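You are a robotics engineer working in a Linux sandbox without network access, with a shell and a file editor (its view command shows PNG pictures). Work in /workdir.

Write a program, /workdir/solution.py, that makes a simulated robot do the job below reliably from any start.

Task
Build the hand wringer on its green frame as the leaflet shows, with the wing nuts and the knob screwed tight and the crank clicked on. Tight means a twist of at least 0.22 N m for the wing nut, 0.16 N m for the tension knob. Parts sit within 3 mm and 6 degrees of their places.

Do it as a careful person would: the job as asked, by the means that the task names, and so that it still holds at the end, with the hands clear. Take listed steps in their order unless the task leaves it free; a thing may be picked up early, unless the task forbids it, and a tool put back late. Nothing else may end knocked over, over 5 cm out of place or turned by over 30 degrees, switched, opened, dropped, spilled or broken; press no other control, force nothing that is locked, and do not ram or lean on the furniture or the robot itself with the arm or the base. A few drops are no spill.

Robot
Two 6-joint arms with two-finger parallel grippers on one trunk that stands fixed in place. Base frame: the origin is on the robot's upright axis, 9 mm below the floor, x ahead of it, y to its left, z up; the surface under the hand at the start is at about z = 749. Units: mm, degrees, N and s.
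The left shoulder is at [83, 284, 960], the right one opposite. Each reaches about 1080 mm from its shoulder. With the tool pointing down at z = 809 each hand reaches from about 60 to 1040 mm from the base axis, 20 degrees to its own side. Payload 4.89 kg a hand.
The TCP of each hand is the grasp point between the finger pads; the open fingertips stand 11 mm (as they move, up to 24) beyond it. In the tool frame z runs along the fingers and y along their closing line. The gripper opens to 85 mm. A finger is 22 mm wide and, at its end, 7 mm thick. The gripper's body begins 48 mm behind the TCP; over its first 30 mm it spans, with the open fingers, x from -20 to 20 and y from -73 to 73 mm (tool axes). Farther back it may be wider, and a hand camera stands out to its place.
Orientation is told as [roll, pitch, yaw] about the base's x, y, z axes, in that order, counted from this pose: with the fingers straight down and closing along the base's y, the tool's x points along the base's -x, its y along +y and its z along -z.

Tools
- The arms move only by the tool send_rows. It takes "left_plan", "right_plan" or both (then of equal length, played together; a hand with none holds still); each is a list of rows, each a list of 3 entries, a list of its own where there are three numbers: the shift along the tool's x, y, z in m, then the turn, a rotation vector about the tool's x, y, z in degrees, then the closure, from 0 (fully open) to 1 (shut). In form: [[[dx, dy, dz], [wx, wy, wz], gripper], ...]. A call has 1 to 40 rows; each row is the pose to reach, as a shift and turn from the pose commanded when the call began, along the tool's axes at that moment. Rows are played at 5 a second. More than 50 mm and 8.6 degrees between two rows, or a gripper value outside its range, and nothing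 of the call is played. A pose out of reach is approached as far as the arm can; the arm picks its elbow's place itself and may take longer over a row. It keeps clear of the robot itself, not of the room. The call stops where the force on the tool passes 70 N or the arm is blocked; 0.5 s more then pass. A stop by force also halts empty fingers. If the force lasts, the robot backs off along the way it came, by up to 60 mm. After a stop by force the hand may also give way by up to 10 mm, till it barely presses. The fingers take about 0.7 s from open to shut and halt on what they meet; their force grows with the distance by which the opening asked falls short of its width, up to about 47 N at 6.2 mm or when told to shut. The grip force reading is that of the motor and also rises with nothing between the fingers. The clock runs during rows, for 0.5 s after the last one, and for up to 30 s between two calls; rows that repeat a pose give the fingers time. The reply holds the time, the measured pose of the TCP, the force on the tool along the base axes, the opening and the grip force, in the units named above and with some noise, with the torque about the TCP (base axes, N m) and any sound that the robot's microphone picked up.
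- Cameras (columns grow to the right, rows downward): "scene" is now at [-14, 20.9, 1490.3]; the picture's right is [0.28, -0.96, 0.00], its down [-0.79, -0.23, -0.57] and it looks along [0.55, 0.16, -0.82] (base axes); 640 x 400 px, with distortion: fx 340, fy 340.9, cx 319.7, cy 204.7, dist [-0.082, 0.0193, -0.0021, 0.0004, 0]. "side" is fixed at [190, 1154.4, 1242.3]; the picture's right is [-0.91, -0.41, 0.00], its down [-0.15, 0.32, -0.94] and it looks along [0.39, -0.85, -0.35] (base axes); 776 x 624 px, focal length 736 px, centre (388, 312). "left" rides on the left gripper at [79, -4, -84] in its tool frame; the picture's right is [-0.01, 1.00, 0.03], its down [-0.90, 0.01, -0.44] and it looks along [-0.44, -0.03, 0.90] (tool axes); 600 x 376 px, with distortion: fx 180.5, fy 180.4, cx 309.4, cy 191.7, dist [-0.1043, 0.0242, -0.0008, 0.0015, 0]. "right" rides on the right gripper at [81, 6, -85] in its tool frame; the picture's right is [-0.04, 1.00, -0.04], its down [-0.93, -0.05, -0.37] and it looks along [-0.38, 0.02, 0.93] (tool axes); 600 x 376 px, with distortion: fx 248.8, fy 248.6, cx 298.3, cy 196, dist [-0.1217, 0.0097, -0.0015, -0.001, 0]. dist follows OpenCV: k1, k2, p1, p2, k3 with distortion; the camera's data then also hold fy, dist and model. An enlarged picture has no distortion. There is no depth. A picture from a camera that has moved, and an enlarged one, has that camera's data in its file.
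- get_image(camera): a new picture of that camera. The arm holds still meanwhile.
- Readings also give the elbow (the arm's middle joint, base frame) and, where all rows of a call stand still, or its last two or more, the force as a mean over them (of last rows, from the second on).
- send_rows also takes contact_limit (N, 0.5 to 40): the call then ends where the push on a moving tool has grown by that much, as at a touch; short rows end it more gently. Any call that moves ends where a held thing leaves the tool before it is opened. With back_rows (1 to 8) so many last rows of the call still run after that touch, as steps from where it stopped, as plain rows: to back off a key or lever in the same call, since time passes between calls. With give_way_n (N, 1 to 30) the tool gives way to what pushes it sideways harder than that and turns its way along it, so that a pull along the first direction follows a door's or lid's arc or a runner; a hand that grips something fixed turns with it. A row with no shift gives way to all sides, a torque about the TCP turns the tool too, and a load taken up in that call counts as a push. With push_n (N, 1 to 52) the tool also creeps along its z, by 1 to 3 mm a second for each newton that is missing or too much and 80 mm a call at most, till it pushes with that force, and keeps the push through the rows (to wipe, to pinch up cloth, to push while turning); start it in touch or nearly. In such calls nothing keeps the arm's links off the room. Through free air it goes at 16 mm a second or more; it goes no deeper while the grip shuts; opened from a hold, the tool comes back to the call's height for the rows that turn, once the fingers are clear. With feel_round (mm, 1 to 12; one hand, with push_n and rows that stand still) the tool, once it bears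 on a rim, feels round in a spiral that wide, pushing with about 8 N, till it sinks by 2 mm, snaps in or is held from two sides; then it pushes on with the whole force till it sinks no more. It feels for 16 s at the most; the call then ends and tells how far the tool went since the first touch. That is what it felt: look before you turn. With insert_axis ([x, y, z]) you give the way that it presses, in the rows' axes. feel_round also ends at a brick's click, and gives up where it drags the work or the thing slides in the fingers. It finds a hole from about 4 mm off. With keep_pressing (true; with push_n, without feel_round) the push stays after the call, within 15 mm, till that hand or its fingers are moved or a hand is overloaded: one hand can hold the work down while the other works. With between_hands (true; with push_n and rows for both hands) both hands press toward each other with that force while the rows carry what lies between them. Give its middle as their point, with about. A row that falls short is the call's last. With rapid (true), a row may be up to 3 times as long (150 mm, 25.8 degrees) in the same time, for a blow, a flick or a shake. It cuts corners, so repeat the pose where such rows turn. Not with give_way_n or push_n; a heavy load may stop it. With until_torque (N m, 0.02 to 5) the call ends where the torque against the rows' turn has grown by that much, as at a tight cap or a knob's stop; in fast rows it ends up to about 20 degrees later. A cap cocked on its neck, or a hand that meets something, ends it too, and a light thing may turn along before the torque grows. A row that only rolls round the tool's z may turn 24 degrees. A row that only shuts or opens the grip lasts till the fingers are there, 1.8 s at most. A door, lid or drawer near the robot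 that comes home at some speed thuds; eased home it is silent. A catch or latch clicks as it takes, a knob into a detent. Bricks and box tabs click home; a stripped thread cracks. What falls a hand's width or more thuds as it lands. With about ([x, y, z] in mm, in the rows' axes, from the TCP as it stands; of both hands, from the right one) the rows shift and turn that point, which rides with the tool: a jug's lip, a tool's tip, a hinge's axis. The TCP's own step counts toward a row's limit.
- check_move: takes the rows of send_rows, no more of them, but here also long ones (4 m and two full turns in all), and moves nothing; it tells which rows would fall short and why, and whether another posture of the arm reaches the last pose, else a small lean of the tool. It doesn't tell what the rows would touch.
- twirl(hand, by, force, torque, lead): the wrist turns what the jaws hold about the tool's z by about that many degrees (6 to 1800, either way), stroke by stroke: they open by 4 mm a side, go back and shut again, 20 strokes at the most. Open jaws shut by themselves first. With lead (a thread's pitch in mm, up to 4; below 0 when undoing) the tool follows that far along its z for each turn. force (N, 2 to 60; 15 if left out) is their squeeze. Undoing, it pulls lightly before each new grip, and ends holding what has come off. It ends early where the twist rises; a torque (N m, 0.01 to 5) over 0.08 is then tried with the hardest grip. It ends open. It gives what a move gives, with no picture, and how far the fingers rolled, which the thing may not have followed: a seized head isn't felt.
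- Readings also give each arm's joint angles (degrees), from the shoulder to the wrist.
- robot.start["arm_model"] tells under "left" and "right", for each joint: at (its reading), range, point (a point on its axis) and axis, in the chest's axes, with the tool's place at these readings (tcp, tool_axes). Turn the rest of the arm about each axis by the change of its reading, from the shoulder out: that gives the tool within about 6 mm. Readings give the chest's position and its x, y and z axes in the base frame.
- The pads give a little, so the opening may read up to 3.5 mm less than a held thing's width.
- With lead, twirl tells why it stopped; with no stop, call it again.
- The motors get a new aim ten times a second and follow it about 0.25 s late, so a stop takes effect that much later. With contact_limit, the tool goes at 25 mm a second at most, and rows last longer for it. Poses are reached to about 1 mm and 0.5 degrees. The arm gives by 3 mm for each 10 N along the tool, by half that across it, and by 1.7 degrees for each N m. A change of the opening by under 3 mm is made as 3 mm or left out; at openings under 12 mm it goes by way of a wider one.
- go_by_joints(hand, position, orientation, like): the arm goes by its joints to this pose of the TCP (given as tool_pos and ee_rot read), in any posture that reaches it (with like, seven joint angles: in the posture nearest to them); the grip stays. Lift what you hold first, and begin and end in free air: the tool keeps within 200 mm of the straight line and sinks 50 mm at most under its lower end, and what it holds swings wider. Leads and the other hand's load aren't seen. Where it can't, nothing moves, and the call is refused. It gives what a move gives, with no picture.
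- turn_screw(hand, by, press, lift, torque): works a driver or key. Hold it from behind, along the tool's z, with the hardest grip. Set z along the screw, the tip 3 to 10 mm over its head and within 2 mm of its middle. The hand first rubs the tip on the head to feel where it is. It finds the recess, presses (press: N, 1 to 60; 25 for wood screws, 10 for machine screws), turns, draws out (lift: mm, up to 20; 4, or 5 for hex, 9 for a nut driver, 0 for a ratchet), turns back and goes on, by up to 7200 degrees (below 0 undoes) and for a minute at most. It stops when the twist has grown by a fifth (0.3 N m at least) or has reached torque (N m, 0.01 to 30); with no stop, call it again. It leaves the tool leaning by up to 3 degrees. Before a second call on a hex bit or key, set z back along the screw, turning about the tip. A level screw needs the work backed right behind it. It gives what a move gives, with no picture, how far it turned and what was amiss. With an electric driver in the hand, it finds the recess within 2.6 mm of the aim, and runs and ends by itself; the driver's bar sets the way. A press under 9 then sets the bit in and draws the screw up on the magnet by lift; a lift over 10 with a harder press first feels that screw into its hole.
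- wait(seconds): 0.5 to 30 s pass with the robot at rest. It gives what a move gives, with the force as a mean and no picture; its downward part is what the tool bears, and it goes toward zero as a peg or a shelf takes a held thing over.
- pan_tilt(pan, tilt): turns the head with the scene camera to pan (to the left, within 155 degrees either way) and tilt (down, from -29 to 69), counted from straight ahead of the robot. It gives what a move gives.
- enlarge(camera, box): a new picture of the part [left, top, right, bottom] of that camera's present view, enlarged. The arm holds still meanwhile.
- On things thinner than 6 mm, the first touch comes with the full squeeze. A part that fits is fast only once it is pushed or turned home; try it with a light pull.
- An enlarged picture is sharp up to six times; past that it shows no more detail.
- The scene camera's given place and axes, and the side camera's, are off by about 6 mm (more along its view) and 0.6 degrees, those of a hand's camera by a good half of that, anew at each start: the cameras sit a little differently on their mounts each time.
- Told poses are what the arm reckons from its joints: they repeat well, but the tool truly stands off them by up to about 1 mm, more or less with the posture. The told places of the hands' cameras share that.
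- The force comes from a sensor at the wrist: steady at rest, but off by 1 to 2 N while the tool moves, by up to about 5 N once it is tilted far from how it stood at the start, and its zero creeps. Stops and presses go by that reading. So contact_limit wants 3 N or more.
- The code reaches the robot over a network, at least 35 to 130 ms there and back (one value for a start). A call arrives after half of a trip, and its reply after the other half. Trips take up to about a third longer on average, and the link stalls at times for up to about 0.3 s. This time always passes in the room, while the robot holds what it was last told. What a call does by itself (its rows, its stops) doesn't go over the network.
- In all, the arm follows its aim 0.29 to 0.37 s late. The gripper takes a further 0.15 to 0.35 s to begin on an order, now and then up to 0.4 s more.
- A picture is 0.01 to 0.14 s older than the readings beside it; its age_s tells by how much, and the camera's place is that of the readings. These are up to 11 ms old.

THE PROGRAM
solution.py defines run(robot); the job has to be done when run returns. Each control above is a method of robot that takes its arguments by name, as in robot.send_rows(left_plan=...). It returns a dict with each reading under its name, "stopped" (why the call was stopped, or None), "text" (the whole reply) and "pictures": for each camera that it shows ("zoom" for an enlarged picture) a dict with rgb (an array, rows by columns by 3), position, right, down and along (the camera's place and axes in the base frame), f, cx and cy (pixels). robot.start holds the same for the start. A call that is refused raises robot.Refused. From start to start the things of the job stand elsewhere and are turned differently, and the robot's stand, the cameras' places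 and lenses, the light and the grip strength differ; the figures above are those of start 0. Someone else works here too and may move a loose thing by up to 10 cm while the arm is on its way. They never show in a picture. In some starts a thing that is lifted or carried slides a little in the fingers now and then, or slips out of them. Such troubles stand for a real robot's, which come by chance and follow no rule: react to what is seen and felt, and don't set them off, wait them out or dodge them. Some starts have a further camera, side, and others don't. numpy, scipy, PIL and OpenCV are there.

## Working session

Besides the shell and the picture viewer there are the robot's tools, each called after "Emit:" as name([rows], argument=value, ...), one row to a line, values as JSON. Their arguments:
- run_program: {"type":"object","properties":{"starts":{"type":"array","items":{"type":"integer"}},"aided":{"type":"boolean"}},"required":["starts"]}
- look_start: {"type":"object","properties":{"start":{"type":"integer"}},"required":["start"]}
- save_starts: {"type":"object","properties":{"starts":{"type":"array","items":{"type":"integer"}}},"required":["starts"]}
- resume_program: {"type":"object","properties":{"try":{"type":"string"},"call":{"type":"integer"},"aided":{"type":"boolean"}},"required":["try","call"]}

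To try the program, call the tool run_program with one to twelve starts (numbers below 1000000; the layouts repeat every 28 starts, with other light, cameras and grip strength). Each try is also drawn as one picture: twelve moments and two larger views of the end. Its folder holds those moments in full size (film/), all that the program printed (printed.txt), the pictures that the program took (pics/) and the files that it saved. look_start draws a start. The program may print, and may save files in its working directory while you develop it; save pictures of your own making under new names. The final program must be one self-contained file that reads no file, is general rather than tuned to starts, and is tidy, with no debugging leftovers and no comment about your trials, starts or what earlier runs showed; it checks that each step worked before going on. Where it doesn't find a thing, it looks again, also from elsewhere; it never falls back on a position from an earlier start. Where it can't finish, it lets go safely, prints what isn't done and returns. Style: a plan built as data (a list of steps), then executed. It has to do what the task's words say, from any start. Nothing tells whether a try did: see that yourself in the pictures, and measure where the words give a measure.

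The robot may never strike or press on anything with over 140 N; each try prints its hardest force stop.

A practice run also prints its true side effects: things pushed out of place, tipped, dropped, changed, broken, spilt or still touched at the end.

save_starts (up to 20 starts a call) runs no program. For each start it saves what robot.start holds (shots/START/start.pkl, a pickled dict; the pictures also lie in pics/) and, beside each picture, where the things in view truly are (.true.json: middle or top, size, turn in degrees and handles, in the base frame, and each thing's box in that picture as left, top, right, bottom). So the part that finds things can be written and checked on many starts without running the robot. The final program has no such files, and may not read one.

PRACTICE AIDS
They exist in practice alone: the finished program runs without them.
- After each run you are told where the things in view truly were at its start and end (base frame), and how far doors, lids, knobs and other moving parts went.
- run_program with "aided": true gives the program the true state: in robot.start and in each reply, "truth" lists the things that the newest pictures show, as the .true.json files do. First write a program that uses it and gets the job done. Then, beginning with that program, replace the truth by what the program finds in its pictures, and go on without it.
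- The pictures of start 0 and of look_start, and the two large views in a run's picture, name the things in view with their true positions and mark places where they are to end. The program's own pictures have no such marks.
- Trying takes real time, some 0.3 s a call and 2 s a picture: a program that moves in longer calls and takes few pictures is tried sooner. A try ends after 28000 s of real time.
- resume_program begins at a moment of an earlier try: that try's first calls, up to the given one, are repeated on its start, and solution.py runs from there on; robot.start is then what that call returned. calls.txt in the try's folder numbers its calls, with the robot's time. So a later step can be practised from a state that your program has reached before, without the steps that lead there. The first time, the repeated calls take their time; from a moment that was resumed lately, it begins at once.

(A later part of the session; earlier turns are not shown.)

```bash
cd /workdir/dev; cat p3_robot.py p4_see.py
```

```text
# ---------------------------------------------------------------- the arms and cameras

class Trouble(Exception):
    """Something did not go as it should; the step looks again and retries."""


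DOWN = turn(y=180)
SCATTER = np.diag([0.3, 0.3, 0.3, 0.2, 0.2, 0.2]) ** 2


def upright_tool(x, y, z, yaw=0.0):
    return shift(x, y, z) @ turn(z=yaw) @ DOWN


def between(A, B, length=40.0, angle=7.5):
    """Poses in even steps from A (left out) to B."""
    d = six_of(inv(A) @ B)
    n = max(1, math.ceil(np.linalg.norm(d[:3]) / length), math.ceil(np.linalg.norm(d[3:]) / angle))
    return [A @ motion(d * k / n) for k in range(1, n + 1)]


def enlarged(robot, camera, view, points, margin):
    """An enlarged picture of the part of the view that holds the points."""
    near = np.atleast_2d(points)
    near = near[(near - view.pose[:3, 3]) @ view.pose[:3, 2] > 25]
    size = np.array([view.width, view.height], float)
    uv = np.clip(view.project(near), 0, size) if len(near) else np.array([[0, 0], size])
    pad = margin * view.scale(near.mean(0)) if len(near) else 0
    half = size / 2 * np.clip(((np.ptp(uv, axis=0) + 2 * pad) / size).max(), 1 / 6, 1)
    if half[0] > 0.42 * size[0]:
        return robot.get_image(camera=camera)["pictures"][camera]
    middle = np.clip((uv.min(0) + uv.max(0)) / 2, half, size - half)
    return robot.enlarge(camera=camera, box=[int(v) for v in np.r_[middle - half, middle + half]])["pictures"]["zoom"]


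class Arm:
    def __init__(self, robot, name):
        self.robot, self.name = robot, name
        self.side = 1 if name == "left" else -1
        model = robot.start["arm_model"][name]
        point, axis = np.array(model["point"]) + robot.start["chest position"], np.array(model["axis"])
        across, wrist = axis[1], point[6] + axis[6] * ((point[5] - point[6]) @ axis[6])
        self.shoulder = np.r_[point[0, :2], point[1, 2]]
        self.upper, self.fore, self.knuckle = (np.linalg.norm(np.cross(b - a, across)) for a, b in
                                               ((point[1], point[3]), (point[3], point[4]), (point[4], wrist)))
        self.offset = (wrist - point[0]) @ across
        self.hand = np.linalg.norm(np.array(model["tcp"]) + robot.start["chest position"] - wrist)
        self.closure, self.load = 0.0, None
        self.read(robot.start)
        self.aim, self.doubt = self.pose, 0.05 * SCATTER
        self.view = Picture(robot.start["pictures"][name])
        self.told_mount = inv(self.pose) @ self.view.pose
        self.mount = self.told_mount.copy()

    def read(self, reply):
        self.pose = shift(*reply[self.name + "_tool_pos"])
        self.pose[:3, :3] = Rotation.from_euler("xyz", reply[self.name + "_ee_rot"], degrees=True).as_matrix() @ DOWN[:3, :3]
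        self.gap = reply[self.name + "_finger_gap"]
        self.force = np.array(reply[self.name + "_contact_force"])
        self.torque = np.array(reply[self.name + "_wrist_torque"])
        self.reply = reply
        return reply

    def posture(self, tool):
        """For a pose of the tool: the arm's heading, the wrist's spin and points along the arm's last links,
        or None where the arm cannot take it with ease."""
        z = tool[:3, 2]
        wrist = tool[:3, 3] - self.hand * z
        span = wrist - self.shoulder
        if math.hypot(*span[:2]) < abs(self.offset) + 60 or (wrist[0] < 230 and abs(wrist[1]) < 300):
            return None
        course = math.atan2(span[1], span[0]) - math.asin(self.offset / math.hypot(*span[:2]))
        ahead = np.array([math.cos(course), math.sin(course), 0])
        across = np.array([-ahead[1], ahead[0], 0])
        if abs(z @ across) > 0.93:
            return None
        link = unit(np.cross(z, across))
        knuckle = wrist - self.knuckle * link
        r, h = (knuckle - self.shoulder) @ ahead, knuckle[2] - self.shoulder[2]
        cosine = (r * r + h * h - self.upper ** 2 - self.fore ** 2) / (2 * self.upper * self.fore)
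        if not -0.88 < cosine < 0.975:
            return None
        bend = math.acos(cosine)
        lean = math.atan2(r, h) - math.atan2(self.fore * math.sin(bend), self.upper + self.fore * cosine)
        pitch = math.degrees(lean + bend + math.atan2(link[2], link @ ahead))
        spin = math.degrees(math.atan2(-np.cross(link, tool[:3, 0]) @ -z, -link @ tool[:3, 0]))
        if not -55 < pitch < 262 or abs(spin) > 171:
            return None
        elbow = self.shoulder + self.upper * (math.sin(lean) * ahead + math.cos(lean) * Z)
        forearm = knuckle - self.offset * across
        outward = -np.sign(self.offset) * across
        links = ((wrist + 45 * z, wrist - 20 * z), (wrist, knuckle - 20 * link), (knuckle, forearm + 25 * outward), (forearm, elbow))
        return math.degrees(course), spin, np.vstack([np.linspace(a, b, 2 + int(np.linalg.norm(a - b) / 35)) for a, b in links])

    def reckon(self, aim, doubt=0.0):
        """Rows count from the commanded pose, which is not told: it is tracked, and drawn toward the measured one."""
        step = inv(self.aim) @ aim
        carry = np.kron(np.eye(2), step[:3, :3].T)
        carry[:3, 3:] = step[:3, :3].T @ np.cross(np.radians(step[:3, 3]), np.eye(3))
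        self.aim, self.doubt = aim, carry @ self.doubt @ carry.T + (doubt + 0.003) * SCATTER
        miss = six_of(inv(aim) @ self.pose)
        if np.linalg.norm(self.force[:2]) < 4 and abs(self.force[2]) < 9:
            if miss @ np.linalg.solve(self.doubt + SCATTER, miss) > 40:
                self.doubt += 20 * SCATTER
            gain = self.doubt @ np.linalg.inv(self.doubt + SCATTER)
            self.aim, self.doubt = aim @ motion(gain @ miss), self.doubt - gain @ self.doubt

    def follow(self, poses, closure=None, settle=0, **options):
        """Plays the poses, as rows; returns why the arm stopped early, or None."""
        if closure is not None:
            self.closure = float(np.clip(closure, 0, 1))
        poses = list(poses) + [poses[-1]] * settle
        while poses:
            back, rows = inv(self.aim), []
            for pose in poses[:40]:
                d = six_of(back @ pose)
                if np.linalg.norm(d[3:]) > 165:
                    break
                rows.append([(d[:3] / 1000).tolist(), d[3:].tolist(), self.closure])
            stopped = self.read(self.robot.send_rows(**{self.name + "_plan": rows}, **options))["stopped"]
            if "push_n" in options or "give_way_n" in options:
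                self.reckon(self.pose, 30)
            elif stopped:
                line = [T for a, b in zip([self.aim] + poses, poses[:len(rows)]) for T in between(a, b, 0.5, 0.5)]
                self.reckon(min(line, key=lambda T: sum(apart(T, self.pose))), 2)
            else:
                self.reckon(poses[len(rows) - 1])
            if stopped:
                return stopped
            poses = poses[len(rows):]
            if poses:
                poses = between(self.aim, poses[0], 48, 8.4) + poses[1:]
        return None

    def move(self, goal, length=40.0, angle=7.5, **options):
        return self.follow(between(self.aim, goal, length, angle), **options)

    def settle_at(self, goal):
        """Goes to a nearby pose in free air, exactly."""
        for _ in range(3):
            stopped = self.move(goal, 20, 4, settle=1)
            if stopped or apart(self.pose, goal)[0] < 0.7:
                return stopped
        return None

    def feel_to(self, goal, limit=6.0, length=3.0):
        """Goes straight to the pose, slowly, unless the tool meets something on the way."""
        return self.move(goal, length, 1.5, contact_limit=limit)

    def set_gap(self, gap):
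        self.follow([self.aim], closure=(FULL_GAP - gap) / FULL_GAP)

    def look(self, points, margin=12.0):
        self.view.pose = self.pose @ self.mount
        data = enlarged(self.robot, self.name, self.view, points, margin)
        tool = camera_pose(data) @ inv(self.told_mount)
        return Picture(data, tool @ self.mount, tool)

    def screen(self, picture):
        return gripper(round(min(max(self.gap, 0), FULL_GAP)), False), picture.tool


# ---------------------------------------------------------------- finding things in pictures

PAINTS = {      # brightness, red over green and green over blue against the table's (logarithms), and their spreads
    "table": ((-0.15, 0.0, 0.0), (0.22, 0.03, 0.04)),
    "green": ((-0.55, -0.42, -0.05), (0.4, 0.17, 0.11)),
    "red": ((-0.7, 0.85, -0.05), (0.45, 0.3, 0.3)),
    "brass": ((-0.35, 0.14, 0.64), (0.35, 0.1, 0.25)),
    "wood": ((-0.35, 0.21, 0.27), (0.35, 0.115, 0.14)),
    "brown": ((-0.95, 0.25, 0.05), (0.3, 0.16, 0.12)),
    "black": ((-1.2, -0.05, -0.08), (0.35, 0.1, 0.1)),
    "steel": ((-0.3, -0.05, -0.1), (0.42, 0.07, 0.07)),
    "grey": ((-0.45, -0.07, -0.14), (0.22, 0.08, 0.07)),
    "white": ((0.2, -0.045, -0.075), (0.22, 0.07, 0.06))}
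LYING = (5, 5, 0.3, 0.05, 0.05, 8)        # how far the pose of a thing on the table may be off


def tones(rgb):
    r, g, b = np.moveaxis(np.log(rgb.astype(np.float32) + 8), -1, 0)
    return np.stack([(r + g + b) / 3, r - g, g - b], -1)


def likeness(colours, paint):
    middle, spread = np.float32(PAINTS[paint])
    return np.exp(-0.5 * (((colours - middle) / spread) ** 2).sum(-1))


def table_top(bare, least):
    """The convex hull of the largest patch of bare table that is at least so wide."""
    patches = cv2.morphologyEx(cv2.medianBlur(bare.astype(np.uint8), 5), cv2.MORPH_OPEN, np.ones((least, least)))
    outlines = cv2.findContours(patches, cv2.RETR_EXTERNAL, cv2.CHAIN_APPROX_SIMPLE)[0]
    top = np.zeros(bare.shape, np.float32)
    return cv2.fillConvexPoly(top, cv2.convexHull(max(outlines, key=cv2.contourArea)), 1) if outlines else top


class Overhead(Picture):
    """A picture redrawn as if its camera looked straight down, with maps of the paints and of the edges' directions."""

    def __init__(self, picture, space, screens):
        eye, size = picture.pose[:3, 3], np.array([picture.width, picture.height])
        self.source, self.level, self.low, self.high = picture, space[:, 2].min(), space[:, :2].min(0), space[:, :2].max(0)
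        seen = picture.on_level(box((0, 0.5, 1), (0, 0.5, 1), (0,))[:, :2] * size, self.level)
        self.grain = max(0.6, 1 / picture.scale(seen[4]))
        cast = eye + (space - eye) * (eye[2] - self.level) / np.maximum(eye[2] - space[:, 2:], 20)
        low = np.maximum(cast.min(0), seen.min(0))
        high = np.maximum(np.minimum(cast.max(0), seen.max(0)), low + 30)
        xs, ys = np.meshgrid(np.arange(low[0], high[0], self.grain), np.arange(high[1], low[1], -self.grain))
        ground = np.stack([xs, ys, np.full(xs.shape, self.level)], -1)
        uv = picture.project(ground.reshape(-1, 3)).reshape(xs.shape + (2,))
        super().__init__({"rgb": sample(picture.rgb, uv), "f": (eye[2] - self.level) / self.grain,
                          "cx": (eye[0] - low[0]) / self.grain, "cy": (high[1] - eye[1]) / self.grain}, shift(*eye) @ turn(x=180))
        self.open = picture.inside(uv, 2).astype(np.float32)
        for shape, pose in screens:
            self.cover(shape, pose)
        colours = tones(cv2.GaussianBlur(self.rgb, (0, 0), 0.7))
        plain = colours[(self.open > 0) & self.within(ground) & (np.abs(colours[..., 1:] - 0.1) < 0.22).all(-1)]
        colours -= np.median(plain, axis=0) if len(plain) else 0
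        like = {paint: likeness(colours, paint) for paint in PAINTS}
        rivals = 4 * like["table"] + 0.3 * np.max(list(like.values()), axis=0) + 0.01
        self.maps = {paint: like[paint] / (0.7 * like[paint] + rivals) for paint in PAINTS}
        self.top = table_top((self.open > 0) & (like["table"] > 0.07), round(12 / self.grain))
        gx, gy = (cv2.Sobel(self.smooth, cv2.CV_32F, *order, scale=1 / 8) for order in ((1, 0), (0, 1)))
        energy = (gx * gx + gy * gy).sum(-1) + 30
        self.maps["straight"] = cv2.GaussianBlur((gx * gx - gy * gy).sum(-1) / energy, (0, 0), 1)
        self.maps["slanted"] = cv2.GaussianBlur((2 * gx * gy).sum(-1) / energy, (0, 0), 1)
        neutral = np.exp(-0.5 * (((colours[..., 1:] + 0.05) / 0.15) ** 2).sum(-1))
        self.maps["wire"] = np.maximum(self.maps["steel"], np.maximum(self.maps["black"], (1 - 30 / energy) * neutral))
        self.maps["print"] = np.clip(4 * cv2.blur(1 - 30 / energy, (round(50 / self.grain),) * 2) - 0.6, 0, 1)

    def within(self, points):
        return ((points[..., :2] >= self.low) & (points[..., :2] <= self.high)).all(-1)

    def quality(self, point):
        """How well the point shows: steep and close views are the best."""
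        ray = point - self.pose[:3, 3]
        return unit(ray)[2] ** 4 * min(self.source.f[0] / np.linalg.norm(ray), 2.0)

    def outlines(self, shape, pose, origin=0, step=1):
        below = [s for s in (apply(pose, solid) for solid in shape.solids) if s[:, 2].max() < self.pose[2, 3] - 5]
        return [cv2.convexHull(((self.project(s) - origin) / step * 16).astype(np.int32)) for s in below]

    def cover(self, shape, pose):
        """Leaves out what this shape takes up."""
        taken = np.zeros(self.open.shape, np.uint8)
        for outline in self.outlines(shape, pose):
            cv2.fillConvexPoly(taken, outline, 1, shift=4)
        self.open[cv2.dilate(taken, None, iterations=math.ceil(1.5 / self.grain)) > 0] = 0

    def blots(self, kind, most):
        """The places that look most like the kind's paint, with their strengths."""
        radius = min(kind.shape.radius, 1.5 * np.median(kind.shape.high - kind.shape.low)) / self.grain
        paint = self.maps[kind.paints.split()[0]] * self.open * (1 if kind is LEAFLET else self.top)
        blur = [cv2.blur(cv2.blur(paint, (n, n)), (n, n)) for n in (2 * round(k * radius) + 1 for k in (0.35, 1.2))]
        strength, found = blur[0] - 0.7 * blur[1], []
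        while len(found) < most and strength.max() > 0.06:
            _, best, _, uv = cv2.minMaxLoc(strength)
            cv2.circle(strength, uv, round(radius), 0, -1)
            spot = self.on_level(uv, self.level + apply(kind.faces[0], kind.shape.centre)[2])[0]
            if self.within(spot):
                found.append((best, spot))
        return found

    def stencils(self, kind, pose, origin, step, size):
        """What the maps should hold where the thing has this pose."""
        paints = kind.paints.split()
        layers = {name: np.zeros((size, size), np.float32) for name in paints + ["open", "straight", "slanted"]}
        for k, outline in enumerate(self.outlines(kind.shape, pose, origin, step)):
            for name in (paints[min(k, len(paints) - 1)], "open"):
                cv2.fillConvexPoly(layers[name], outline, 1, shift=4)
        body = layers["open"]
        ring = cv2.dilate(body, None, iterations=1 + math.ceil(4 / (step * self.grain))) - cv2.dilate(body, None)
        area = sum(layers[name].sum() for name in set(paints)) + 1e-6
        for name in set(paints):
            layers[name] = (layers[name] - 0.7 * ring * layers[name].sum() / (ring.sum() + 1e-6)) / area
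        body /= body.sum() + 1e-6
        index, outline = kind.shape.edges_seen(apply(inv(pose), self.pose[:3, 3]), 250)
        points = kind.shape.points[index]
        uv = self.project(apply(pose, points))
        along = self.project(apply(pose, points + kind.shape.along[index])) - uv
        weight = np.linalg.norm(along, axis=1) * kind.shape.weight[index] * np.where(outline, 1, 0.5)
        angle = 2 * np.arctan2(along[:, 1], along[:, 0])
        u, v = np.clip(np.round((uv - origin) / step).astype(int), 0, size - 1).T
        np.add.at(layers["straight"], (v, u), -np.cos(angle) * weight / weight.sum())
        np.add.at(layers["slanted"], (v, u), -np.sin(angle) * weight / weight.sum())
        return layers

    def match(self, kind, poses, reach):
        """Slides the thing up to reach over the table from each of the poses, which share their middle. Returns,
        for each, the best score (up to 1), the pose with it and the share of the thing that is in view."""
        step = max(1, round(min(kind.shape.radius / 45, reach / 10) / self.grain))
        uv = self.project(np.vstack([apply(pose, box(*zip(kind.shape.low, kind.shape.high))) for pose in poses]))
        slack = math.ceil(reach / self.grain / step)
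        size = math.ceil((np.ptp(uv, axis=0).max() + 12 / self.grain) / step) + 4
        corner = np.round((uv.min(0) + uv.max(0) - size * step) / 2)
        across = size + 2 * slack

        def window(image):
            return cv2.warpAffine(image, np.c_[np.eye(2), slack * step - corner], (across * step,) * 2, flags=cv2.INTER_NEAREST)
        windows, shown, found = {}, window(self.open), []
        for pose in poses:
            layers = self.stencils(kind, pose, corner + (step - 1) / 2, step, size)
            for name in layers.keys() - windows.keys():
                windows[name] = cv2.resize(shown if name == "open" else window(self.maps[name]) * shown,
                                           (across, across), interpolation=cv2.INTER_AREA)
            total = sum(cv2.matchTemplate(windows[name], layer, cv2.TM_CCORR) for name, layer in layers.items() if name != "open")
            _, score, _, (u, v) = cv2.minMaxLoc(total)
            share = (windows["open"][v:v + size, u:u + size] * layers["open"]).sum()
            mm = step / self.scale(apply(pose, kind.shape.centre))
            found.append((score / 2, shift((u - slack) * mm, (slack - v) * mm) @ pose, share))
        return found


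def lying(kind, faces, spot, level):
    """The poses, all round, in which a thing may lie at the spot."""
    poses = []
    for face in faces:
        alike = sum(abs((face @ twin @ inv(face))[2, 2] - 1) < 1e-6 for twin in kind.twins)
        count = math.ceil(360 / alike / np.clip(400 / kind.shape.radius, 4, 15))
        poses += [shift(*spot, level) @ turn(z=k * 360 / alike / count) @ face for k in range(count)]
    return [pose for pose in poses if kind not in FACING or abs(heading(pose[:3, 0])) < 35]


def rate(views, kind, pose):
    """How well the views bear out that the thing is there."""
    scores, shares = np.array([view.match(kind, [pose], 2.0)[0][::2] for view in views]).T
    weights = np.array([view.quality(apply(pose, kind.shape.centre)) for view in views]) * shares
    return min(1, shares.sum() / 0.8) * (scores @ weights) / (shares @ weights + 1e-6)


def overlap(shape, pose, other, other_pose):
    middle = apply(inv(other_pose) @ pose, [shape.solids[0].mean(0)])
    return other.depth(middle)[0] > -2 or distance(shape, pose, other, other_pose, 1) < -3


def sightings(views, kind, faces, screens, most):
    """Poses, with their scores, in which the views may show a thing of this kind."""
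    blots = [(strength * view.quality(spot) ** 0.5, spot, view) for view in views for strength, spot in view.blots(kind, most)]
    shape, found, tried = kind.shape, [], []
    near = min(shape.radius, 60)
    for _, spot, view in sorted(blots, key=lambda blot: -blot[0]):
        if len(tried) >= 2 * most or sum(np.linalg.norm(spot - other) < near for other in tried) >= 2 \
                or any(score > 0.65 and shape.depth(apply(inv(pose), [spot]))[0] > -8 for score, pose in found):
            continue
        tried.append(spot)
        _, pose, _ = max(view.match(kind, lying(kind, faces, spot[:2], view.level), 0.7 * shape.radius + 8), key=lambda m: m[0])
        middle = apply(pose, shape.centre)
        showing = [v for v in views if v is not view and v.source.inside(v.source.project(middle), -near * v.source.scale(middle))[0]]
        showing = [view] + sorted(showing, key=lambda v: -v.quality(middle))[:4]
        reach = 2 * max(view.grain, shape.radius / 45)
        pose, _ = refine([v.source for v in showing], shape, pose, LYING, (reach + 2, reach, 2), screens)
        found.append((rate(showing, kind, pose), pose))
    return found


def search(views, wanted, known, leasts):
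    """Looks for the wanted kinds (one entry a thing) among the known shapes; returns the kinds and poses found."""
    wanted, known, found = list(wanted), list(known), []
    for least in leasts:
        rated = [(*seen, kind) for kind in dict.fromkeys(wanted)
                 for seen in sightings(views, kind, kind.faces, known, wanted.count(kind) + 1 + (least < 0.5))]
        for score, pose, kind in sorted(rated, key=lambda r: -r[0]):
            if score > least - 0.06 * (kind in (GREY, WHITE)) and kind in wanted and not any(overlap(kind.shape, pose, *other) for other in known):
                wanted.remove(kind)
                known.append((kind.shape, pose))
                found.append((kind, pose, score))
                for view in views:
                    view.cover(kind.shape, pose)
    return found
```

```bash
cd /workdir/dev; cat p5_world.py p5b_survey.py
```

```text
# ---------------------------------------------------------------- what stands where, and the ways between

@dataclass(eq=False)
class Thing:
    kind: Kind
    pose: np.ndarray
    state: str = "loose"      # or "held", "fitted", "fixed"

    @property
    def corners(self):
        return apply(self.pose, self.kind.shape.corners)

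    @property
    def centre(self):
        return apply(self.pose, self.kind.shape.centre)


@dataclass
class Load:
    thing: Thing
    grasp: Grasp
    pose: np.ndarray          # of the thing, in the tool's axes


def lifted(pose, height):
    return shift(z=height) @ pose


def backed(tool, length):
    return tool @ shift(z=-length)


def upright(pose):
    return shift(*pose[:3, 3]) @ turn(z=heading(pose[:3, 0]))


def lean_and_yaw(tool):
    """The tool's orientation as a lean from straight down, after a turn about the upright."""
    axis = np.cross(-Z, tool[:3, 2])
    lean = unit(axis) * math.degrees(math.atan2(np.linalg.norm(axis), -tool[2, 2]))
    return lean, heading(-(turn(*-lean) @ tool)[:3, 0])


BENCH_HEIGHT = 745.0      # a first guess, till the frame is found


class World:
    LINK_RADIUS = 62.0

    def __init__(self, robot):
        self.robot = robot
        self.arms = [Arm(robot, "left"), Arm(robot, "right")]
        self.things = []
        self.frame = None

    @property
    def table(self):
        return self.frame.pose[2, 3] if self.frame else BENCH_HEIGHT

    def of(self, kind, state=None):
        return [thing for thing in self.things if thing.kind is kind and state in (None, thing.state)]

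    def screens(self, picture, arm=None, but=None):
        """What may hide a thing in this picture."""
        near = [(t.kind.shape, t.pose) for t in self.things if t is not but and t.state != "held"]
        return near + ([arm.screen(picture)] if arm else [])

    def clearance(self, arm, tool, gap, load=None, skip=(), limit=25.0, floor=True):
        """How far the hand, its arm and its load keep from everything, up to the limit; None if out of reach."""
        posture = arm.posture(tool)
        if posture is None:
            return None
        links = posture[2]
        bodies = [(gripper(round(gap)), tool)] + ([(load.thing.kind.shape, tool @ load.pose)] if load else [])
        if floor:
            limit = min(limit, min(apply(T, s.corners)[:, 2].min() for s, T in bodies) - self.table + 1)
        limit = min(limit, links[:, 2].min() - self.LINK_RADIUS - self.table)
        for thing in self.things:
            if thing.state != "held" and thing not in skip and not (load and thing is load.thing):
                for shape, pose in bodies:
                    limit = distance(shape, pose, thing.kind.shape, thing.pose, limit)
                near = links[np.linalg.norm(links - thing.centre, axis=1) < thing.kind.shape.radius + 80]
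                if len(near):
                    skin = apply(thing.pose, thing.kind.shape.skin[::3])
                    limit = min(limit, np.linalg.norm(near[:, None] - skin, axis=2).min() - self.LINK_RADIUS,
                                -thing.kind.shape.depth(apply(inv(thing.pose), near)).max() + 25)
        return limit

    def is_clear(self, arm, tools, gap, margin, **more):
        for tool in tools:
            room = self.clearance(arm, tool, gap, limit=margin, **more)
            if room is None or room < margin:
                return False
        return True

    def sweep(self, arm, A, B, height):
        """Up from A to the height, across to over B and down; the wrist keeps away from its stop."""
        (lean_a, yaw_a), (lean_b, yaw_b) = lean_and_yaw(A), lean_and_yaw(B)
        ends = [arm.posture(T) for T in (A, B)]
        yaw_a, yaw_b = (yaw if end is None else end[0] + end[1] + wrap(yaw - end[0] - end[1])
                        for yaw, end in zip((yaw_a, yaw_b), ends))
        a, b = np.r_[A[:2, 3], height, lean_a, yaw_a], np.r_[B[:2, 3], height, lean_b, yaw_b]
        n = max(1, math.ceil(np.linalg.norm((b - a)[:3]) / 40),
                math.ceil((np.linalg.norm(lean_b - lean_a) + abs(yaw_b - yaw_a)) / 8))
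        across = [shift(*v[:3]) @ turn(*v[3:6]) @ turn(z=v[6]) @ DOWN for v in np.linspace(a, b, n + 1)]
        rise = between(A, across[0]) if height > A[2, 3] + 0.5 else []
        sink = between(across[-1], B) if height > B[2, 3] + 0.5 else []
        return rise, across[1:], sink

    def route(self, arm, A, B, gap, load=None, detour=True):
        """A low, clear way for the tool from A to B, or None."""
        if arm.posture(B) is None:
            return None
        room = [self.clearance(arm, T, gap, load) for T in (A, B)]
        room = [-99 if r is None else min(r - 1.5, 12) for r in room]
        low = max(A[2, 3], B[2, 3])
        for height in np.arange(low, max(low + 1, self.table + 480), 30):
            rise, across, sink = self.sweep(arm, A, B, height)
            margin = min(18, max(room)) if len(across) > 2 else min(room)
            halves = [T for a, b in zip(across[:-1], across[1:]) for T in between(a, b, 21, 4.2)] + across[:1]
            spins = [p[1] for p in map(arm.posture, across) if p]
            if (np.abs(np.diff(spins)) < 60).all() and self.is_clear(arm, halves, gap, margin, load=load) \
                    and (room[0] == -99 or self.is_clear(arm, rise, gap, min(room[0], 2.5), load=load)) \
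                    and self.is_clear(arm, sink, gap, min(room[1], 4), load=load):
                return rise + across + sink
        for reach, aside in ((470, 250), (400, 60), (560, 480)) if detour else ():
            via = upright_tool(reach, arm.side * aside, self.table + 350)
            first = self.route(arm, A, via, gap, load, False)
            second = first and self.route(arm, via, B, gap, load, False)
            if second:
                return first + second
        return None

    def park_pose(self, arm):
        return upright_tool(330, arm.side * 740, self.table + 380, arm.side * 45)

    def go(self, arm, goal, gap=None, slow=False):
        """Takes the tool to the goal, with the other arm out of the way."""
        other = self.arms[1 - self.arms.index(arm)]
        if goal is not None and apart(other.pose, self.park_pose(other))[0] > 20:
            self.go(other, None)
        goal = self.park_pose(arm) if goal is None else goal
        way = self.route(arm, arm.aim, goal, max(arm.gap, gap or 0, 0), arm.load)
        if way is None:
            raise Trouble("no clear way for the %s arm" % arm.name)
        if slow:
            way = [T for a, b in zip([arm.aim] + way, way) for T in between(a, b, 25, 5)]
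        stopped = arm.follow(way or [goal], None if gap is None else (FULL_GAP - gap) / FULL_GAP, settle=2)
        if stopped or apart(arm.pose, goal)[0] > 12:
            raise Trouble("the %s arm did not get there: %s" % (arm.name, stopped))


# ---------------------------------------------------------------- looking round

def variety(tools):
    """How much the orientations of these poses differ, about all axes."""
    turns = np.array([tool[:3, :3] for tool in tools])
    turns -= turns.mean(0)
    return round(np.linalg.det(np.einsum("kij,kil->jl", turns, turns) + 0.01 * np.eye(3)), 9)


class Surveyor(World):
    def viewpoints(self, arm, target, length, leans=(0, 18, 36), margin=25):
        """The tool's poses from which its camera, at that length, has the target well clear of the fingers."""
        aim = arm.mount[:3, 3] + length * np.array([-0.26, 0, 0.966])
        for yaw, lean in itertools.product(sorted(range(-150, 181, 30), key=abs), leans):
            tool = shift(*target) @ turn(z=yaw) @ turn(y=-lean) @ DOWN @ shift(*-aim)
            if self.is_clear(arm, [tool], FULL_GAP, margin) and abs(arm.posture(tool)[1]) < 160:
                yield tool

    def overhead(self, picture, space, arm=None, but=None):
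        return Overhead(picture, space, self.screens(picture, arm, but))

    def find_frame(self):
        """Finds the frame and the leaflet roughly, with the head's camera."""
        for arm in self.arms:
            self.go(arm, None, FULL_GAP)
        space = box((350, 1150), (-400, 600), (self.table, self.table + 260))
        for pan, tilt in ((12, 50), (-5, 42), (25, 56)):
            self.robot.pan_tilt(pan=pan, tilt=tilt)
            view = self.overhead(Picture(self.robot.get_image(camera="scene")["pictures"]["scene"]), space)
            keep("scene", view.source)
            for kind, least in ((FRAME, 0.4), (LEAFLET, 0.28)):
                if not self.of(kind):
                    self.things += [Thing(kind, pose, "fixed") for _, pose, _ in search([view], [kind], [], (least,))]
            if len(self.things) == 2:
                break
        if not self.of(FRAME):
            raise Trouble("the frame is not in sight")
        self.frame = self.of(FRAME)[0]

    def view_frame(self):
        """Pictures of the frame from all round, each with its arm and with the frame's pose as it shows there."""
        views = []
        for arm in self.arms:
            choice, tools = list(self.viewpoints(arm, self.frame.centre, 390, margin=40)), []
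            while choice and len(tools) < 4:
                tools.append(choice.pop(int(np.argmax([variety(tools + [tool]) for tool in choice]))))
            for tool in sorted(tools, key=lambda T: arm.side * arm.posture(T)[1]):
                try:
                    self.go(arm, tool, FULL_GAP)
                except Trouble:
                    continue
                picture = arm.look(self.frame.corners, 25)
                view = self.overhead(picture, self.around(self.frame.centre, 220, STUD_TOP), arm, self.frame)
                pose, ray = view.match(FRAME, [self.frame.pose], 55)[0][1], unit(self.frame.centre - picture.pose[:3, 3])
                for depth in (0, -10, 10, -20, 20):
                    fit, support = refine([picture], FRAME.shape, shift(*ray * depth) @ pose, (8, 8, 8, 0.5, 0.5, 2),
                                          (8, 6, 4, 3, 2, 1.5, 1), [arm.screen(picture)])
                    if support > 0.68:
                        self.frame.pose = upright(fit)
                        views.append((picture, arm, fit))
                        break
                say("frame view", arm.name, support, depth, six_of(fit))
        return views

    def calibrate(self, views):
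        """Finds the frame exactly, and how each hand's camera truly sits."""
        if any(sum(arm is other for _, other, _ in views) < 2 for arm in self.arms):
            raise Trouble("the frame does not show well enough")
        hand = {id(picture): self.arms.index(arm) for picture, arm, _ in views}
        start, spread, marks = self.frame.pose, np.array([8, 8, 8, 2] + [3, 3, 3, 0.35, 0.35, 0.35] * 2), FRAME.shape.skin[::20]

        def frame_pose(x):
            return start @ motion(np.r_[x[:3], 0, 0, x[3]])

        def mount(x, k):
            return self.arms[k].told_mount @ motion(x[4 + 6 * k:10 + 6 * k])

        def in_camera(x, picture):
            return inv(picture.tool @ mount(x, hand[id(picture)])) @ frame_pose(x)

        def misfit(x):
            return np.concatenate([x / spread] + [(p.pixels(apply(in_camera(x, p), marks)) - p.project(apply(fit, marks))).ravel()
                                                  for p, _, fit in views])
        rough = least_squares(misfit, np.zeros(len(spread)), loss="soft_l1", x_scale=spread).x
        fine, _, support = fit_edges([view[0] for view in views], FRAME.shape, lambda x, p: in_camera(rough + x, p),
                                     spread / 3, (2, 1.2, 0.8))
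        self.frame.pose = frame_pose(rough + fine)
        for k, arm in enumerate(self.arms):
            arm.mount = mount(rough + fine, k)
        for picture, arm, _ in views:
            picture.pose = picture.tool @ arm.mount
            keep("cal", picture)
        say("calibrated", (rough + fine)[4:], np.abs(fine).max(), support, six_of(self.frame.pose))

    def around(self, point, reach, height=110):
        return box(pm(reach), pm(reach), (0, height)) + [point[0], point[1], self.table]

    def look_down(self, spot, length, half, turned=0):
        """A picture of the table round the spot from above, and the arm that took it; None if no hand gets there."""
        target = np.r_[spot[:2], self.table]
        for arm in sorted(self.arms, key=lambda arm: np.linalg.norm(arm.shoulder - target)):
            tools = list(itertools.islice(self.viewpoints(arm, target, length, (-10, 8, 25), 30), 4 * turned + 1))
            if tools:
                self.go(arm, tools[-1], FULL_GAP)
                return arm.look(apply(upright(shift(*(target - tools[-1][:3, 3])) @ tools[-1]), box(pm(0.6 * half), pm(half), (0,))), 0), arm
        return None

    def missing(self):
        return [kind for kind in LOOSE for _ in range(kind.count - len(self.of(kind)))]

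    def add_found(self, views, wanted, leasts, state="loose"):
        known = [(t.kind.shape, t.pose) for t in self.things if t.state != "held"]
        for kind, pose, score in search(views, wanted, known, leasts):
            self.things.append(Thing(kind, pose, state))
            self.things[-1].score = score

    def take_stock(self, shots):
        """Finds whatever is not yet known in the pictures, the large things first."""
        space = box((-370, 340), (-660, 620), (0, 110)) + self.frame.pose[:3, 3]
        views = [self.overhead(picture, space, arm) for picture, arm in shots]
        self.add_found(views, [kind for kind in self.missing() if kind.shape.radius > 35], (0.6, 0.47))
        rollers = self.of(GREY, "loose") + self.of(WHITE, "loose")
        if len(rollers) == 2 and not self.of(CRADLE):
            x, y, _ = (rollers[0].pose + rollers[1].pose)[:3, 3] / 2
            self.things.append(Thing(CRADLE, shift(x, y, self.table) @ turn(z=heading(rollers[0].pose[:3, 0])), "fixed"))
            for view in views:
                view.cover(CRADLE.shape, self.things[-1].pose)
        self.add_found(views, self.missing(), (0.5, 0.42))

    def place_leaflet(self, shots):
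        for leaflet in self.of(LEAFLET):
            space = self.around(leaflet.centre, 260, 200)
            views = [self.overhead(picture, space, arm, leaflet) for picture, arm in shots]
            for view in views:
                view.maps["print"] *= 0.1
            pivot = shift(*leaflet.centre)
            poses = [pivot @ turn(z=yaw) @ inv(pivot) @ lifted(leaflet.pose, self.table - leaflet.pose[2, 3]) for yaw in range(-10, 11, 2)]
            starts = sorted((max(view.match(LEAFLET, poses, 45), key=lambda m: m[0]) for view in views), key=lambda m: -m[0])
            fits = [refine([view.source for view in views], LEAFLET.shape, shift(dx) @ pose, LYING, (12, 8, 5, 3, 2), [(FRAME.shape, self.frame.pose)])
                    for _, pose, _ in starts[:2] for dx in (0, 12)]
            say("leaflet", [(round(f[1], 2), six_of(f[0])[[0, 1, 5]]) for f in fits])
            leaflet.pose = max(fits, key=lambda fit: fit[1])[0]

    def survey(self):
        self.find_frame()
        views = self.view_frame()
        self.calibrate(views)
        shots = [view[:2] for view in views]
        for offset in ((-160, -400), (90, -380), (-190, -20), (170, 0), (110, 400), (-160, 380)):
            shots.append(self.look_down(self.frame.pose[:2, 3] + offset, 470, 320))
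            keep("sweep", shots[-1][0])
        self.place_leaflet(shots)
        self.take_stock(shots)
```

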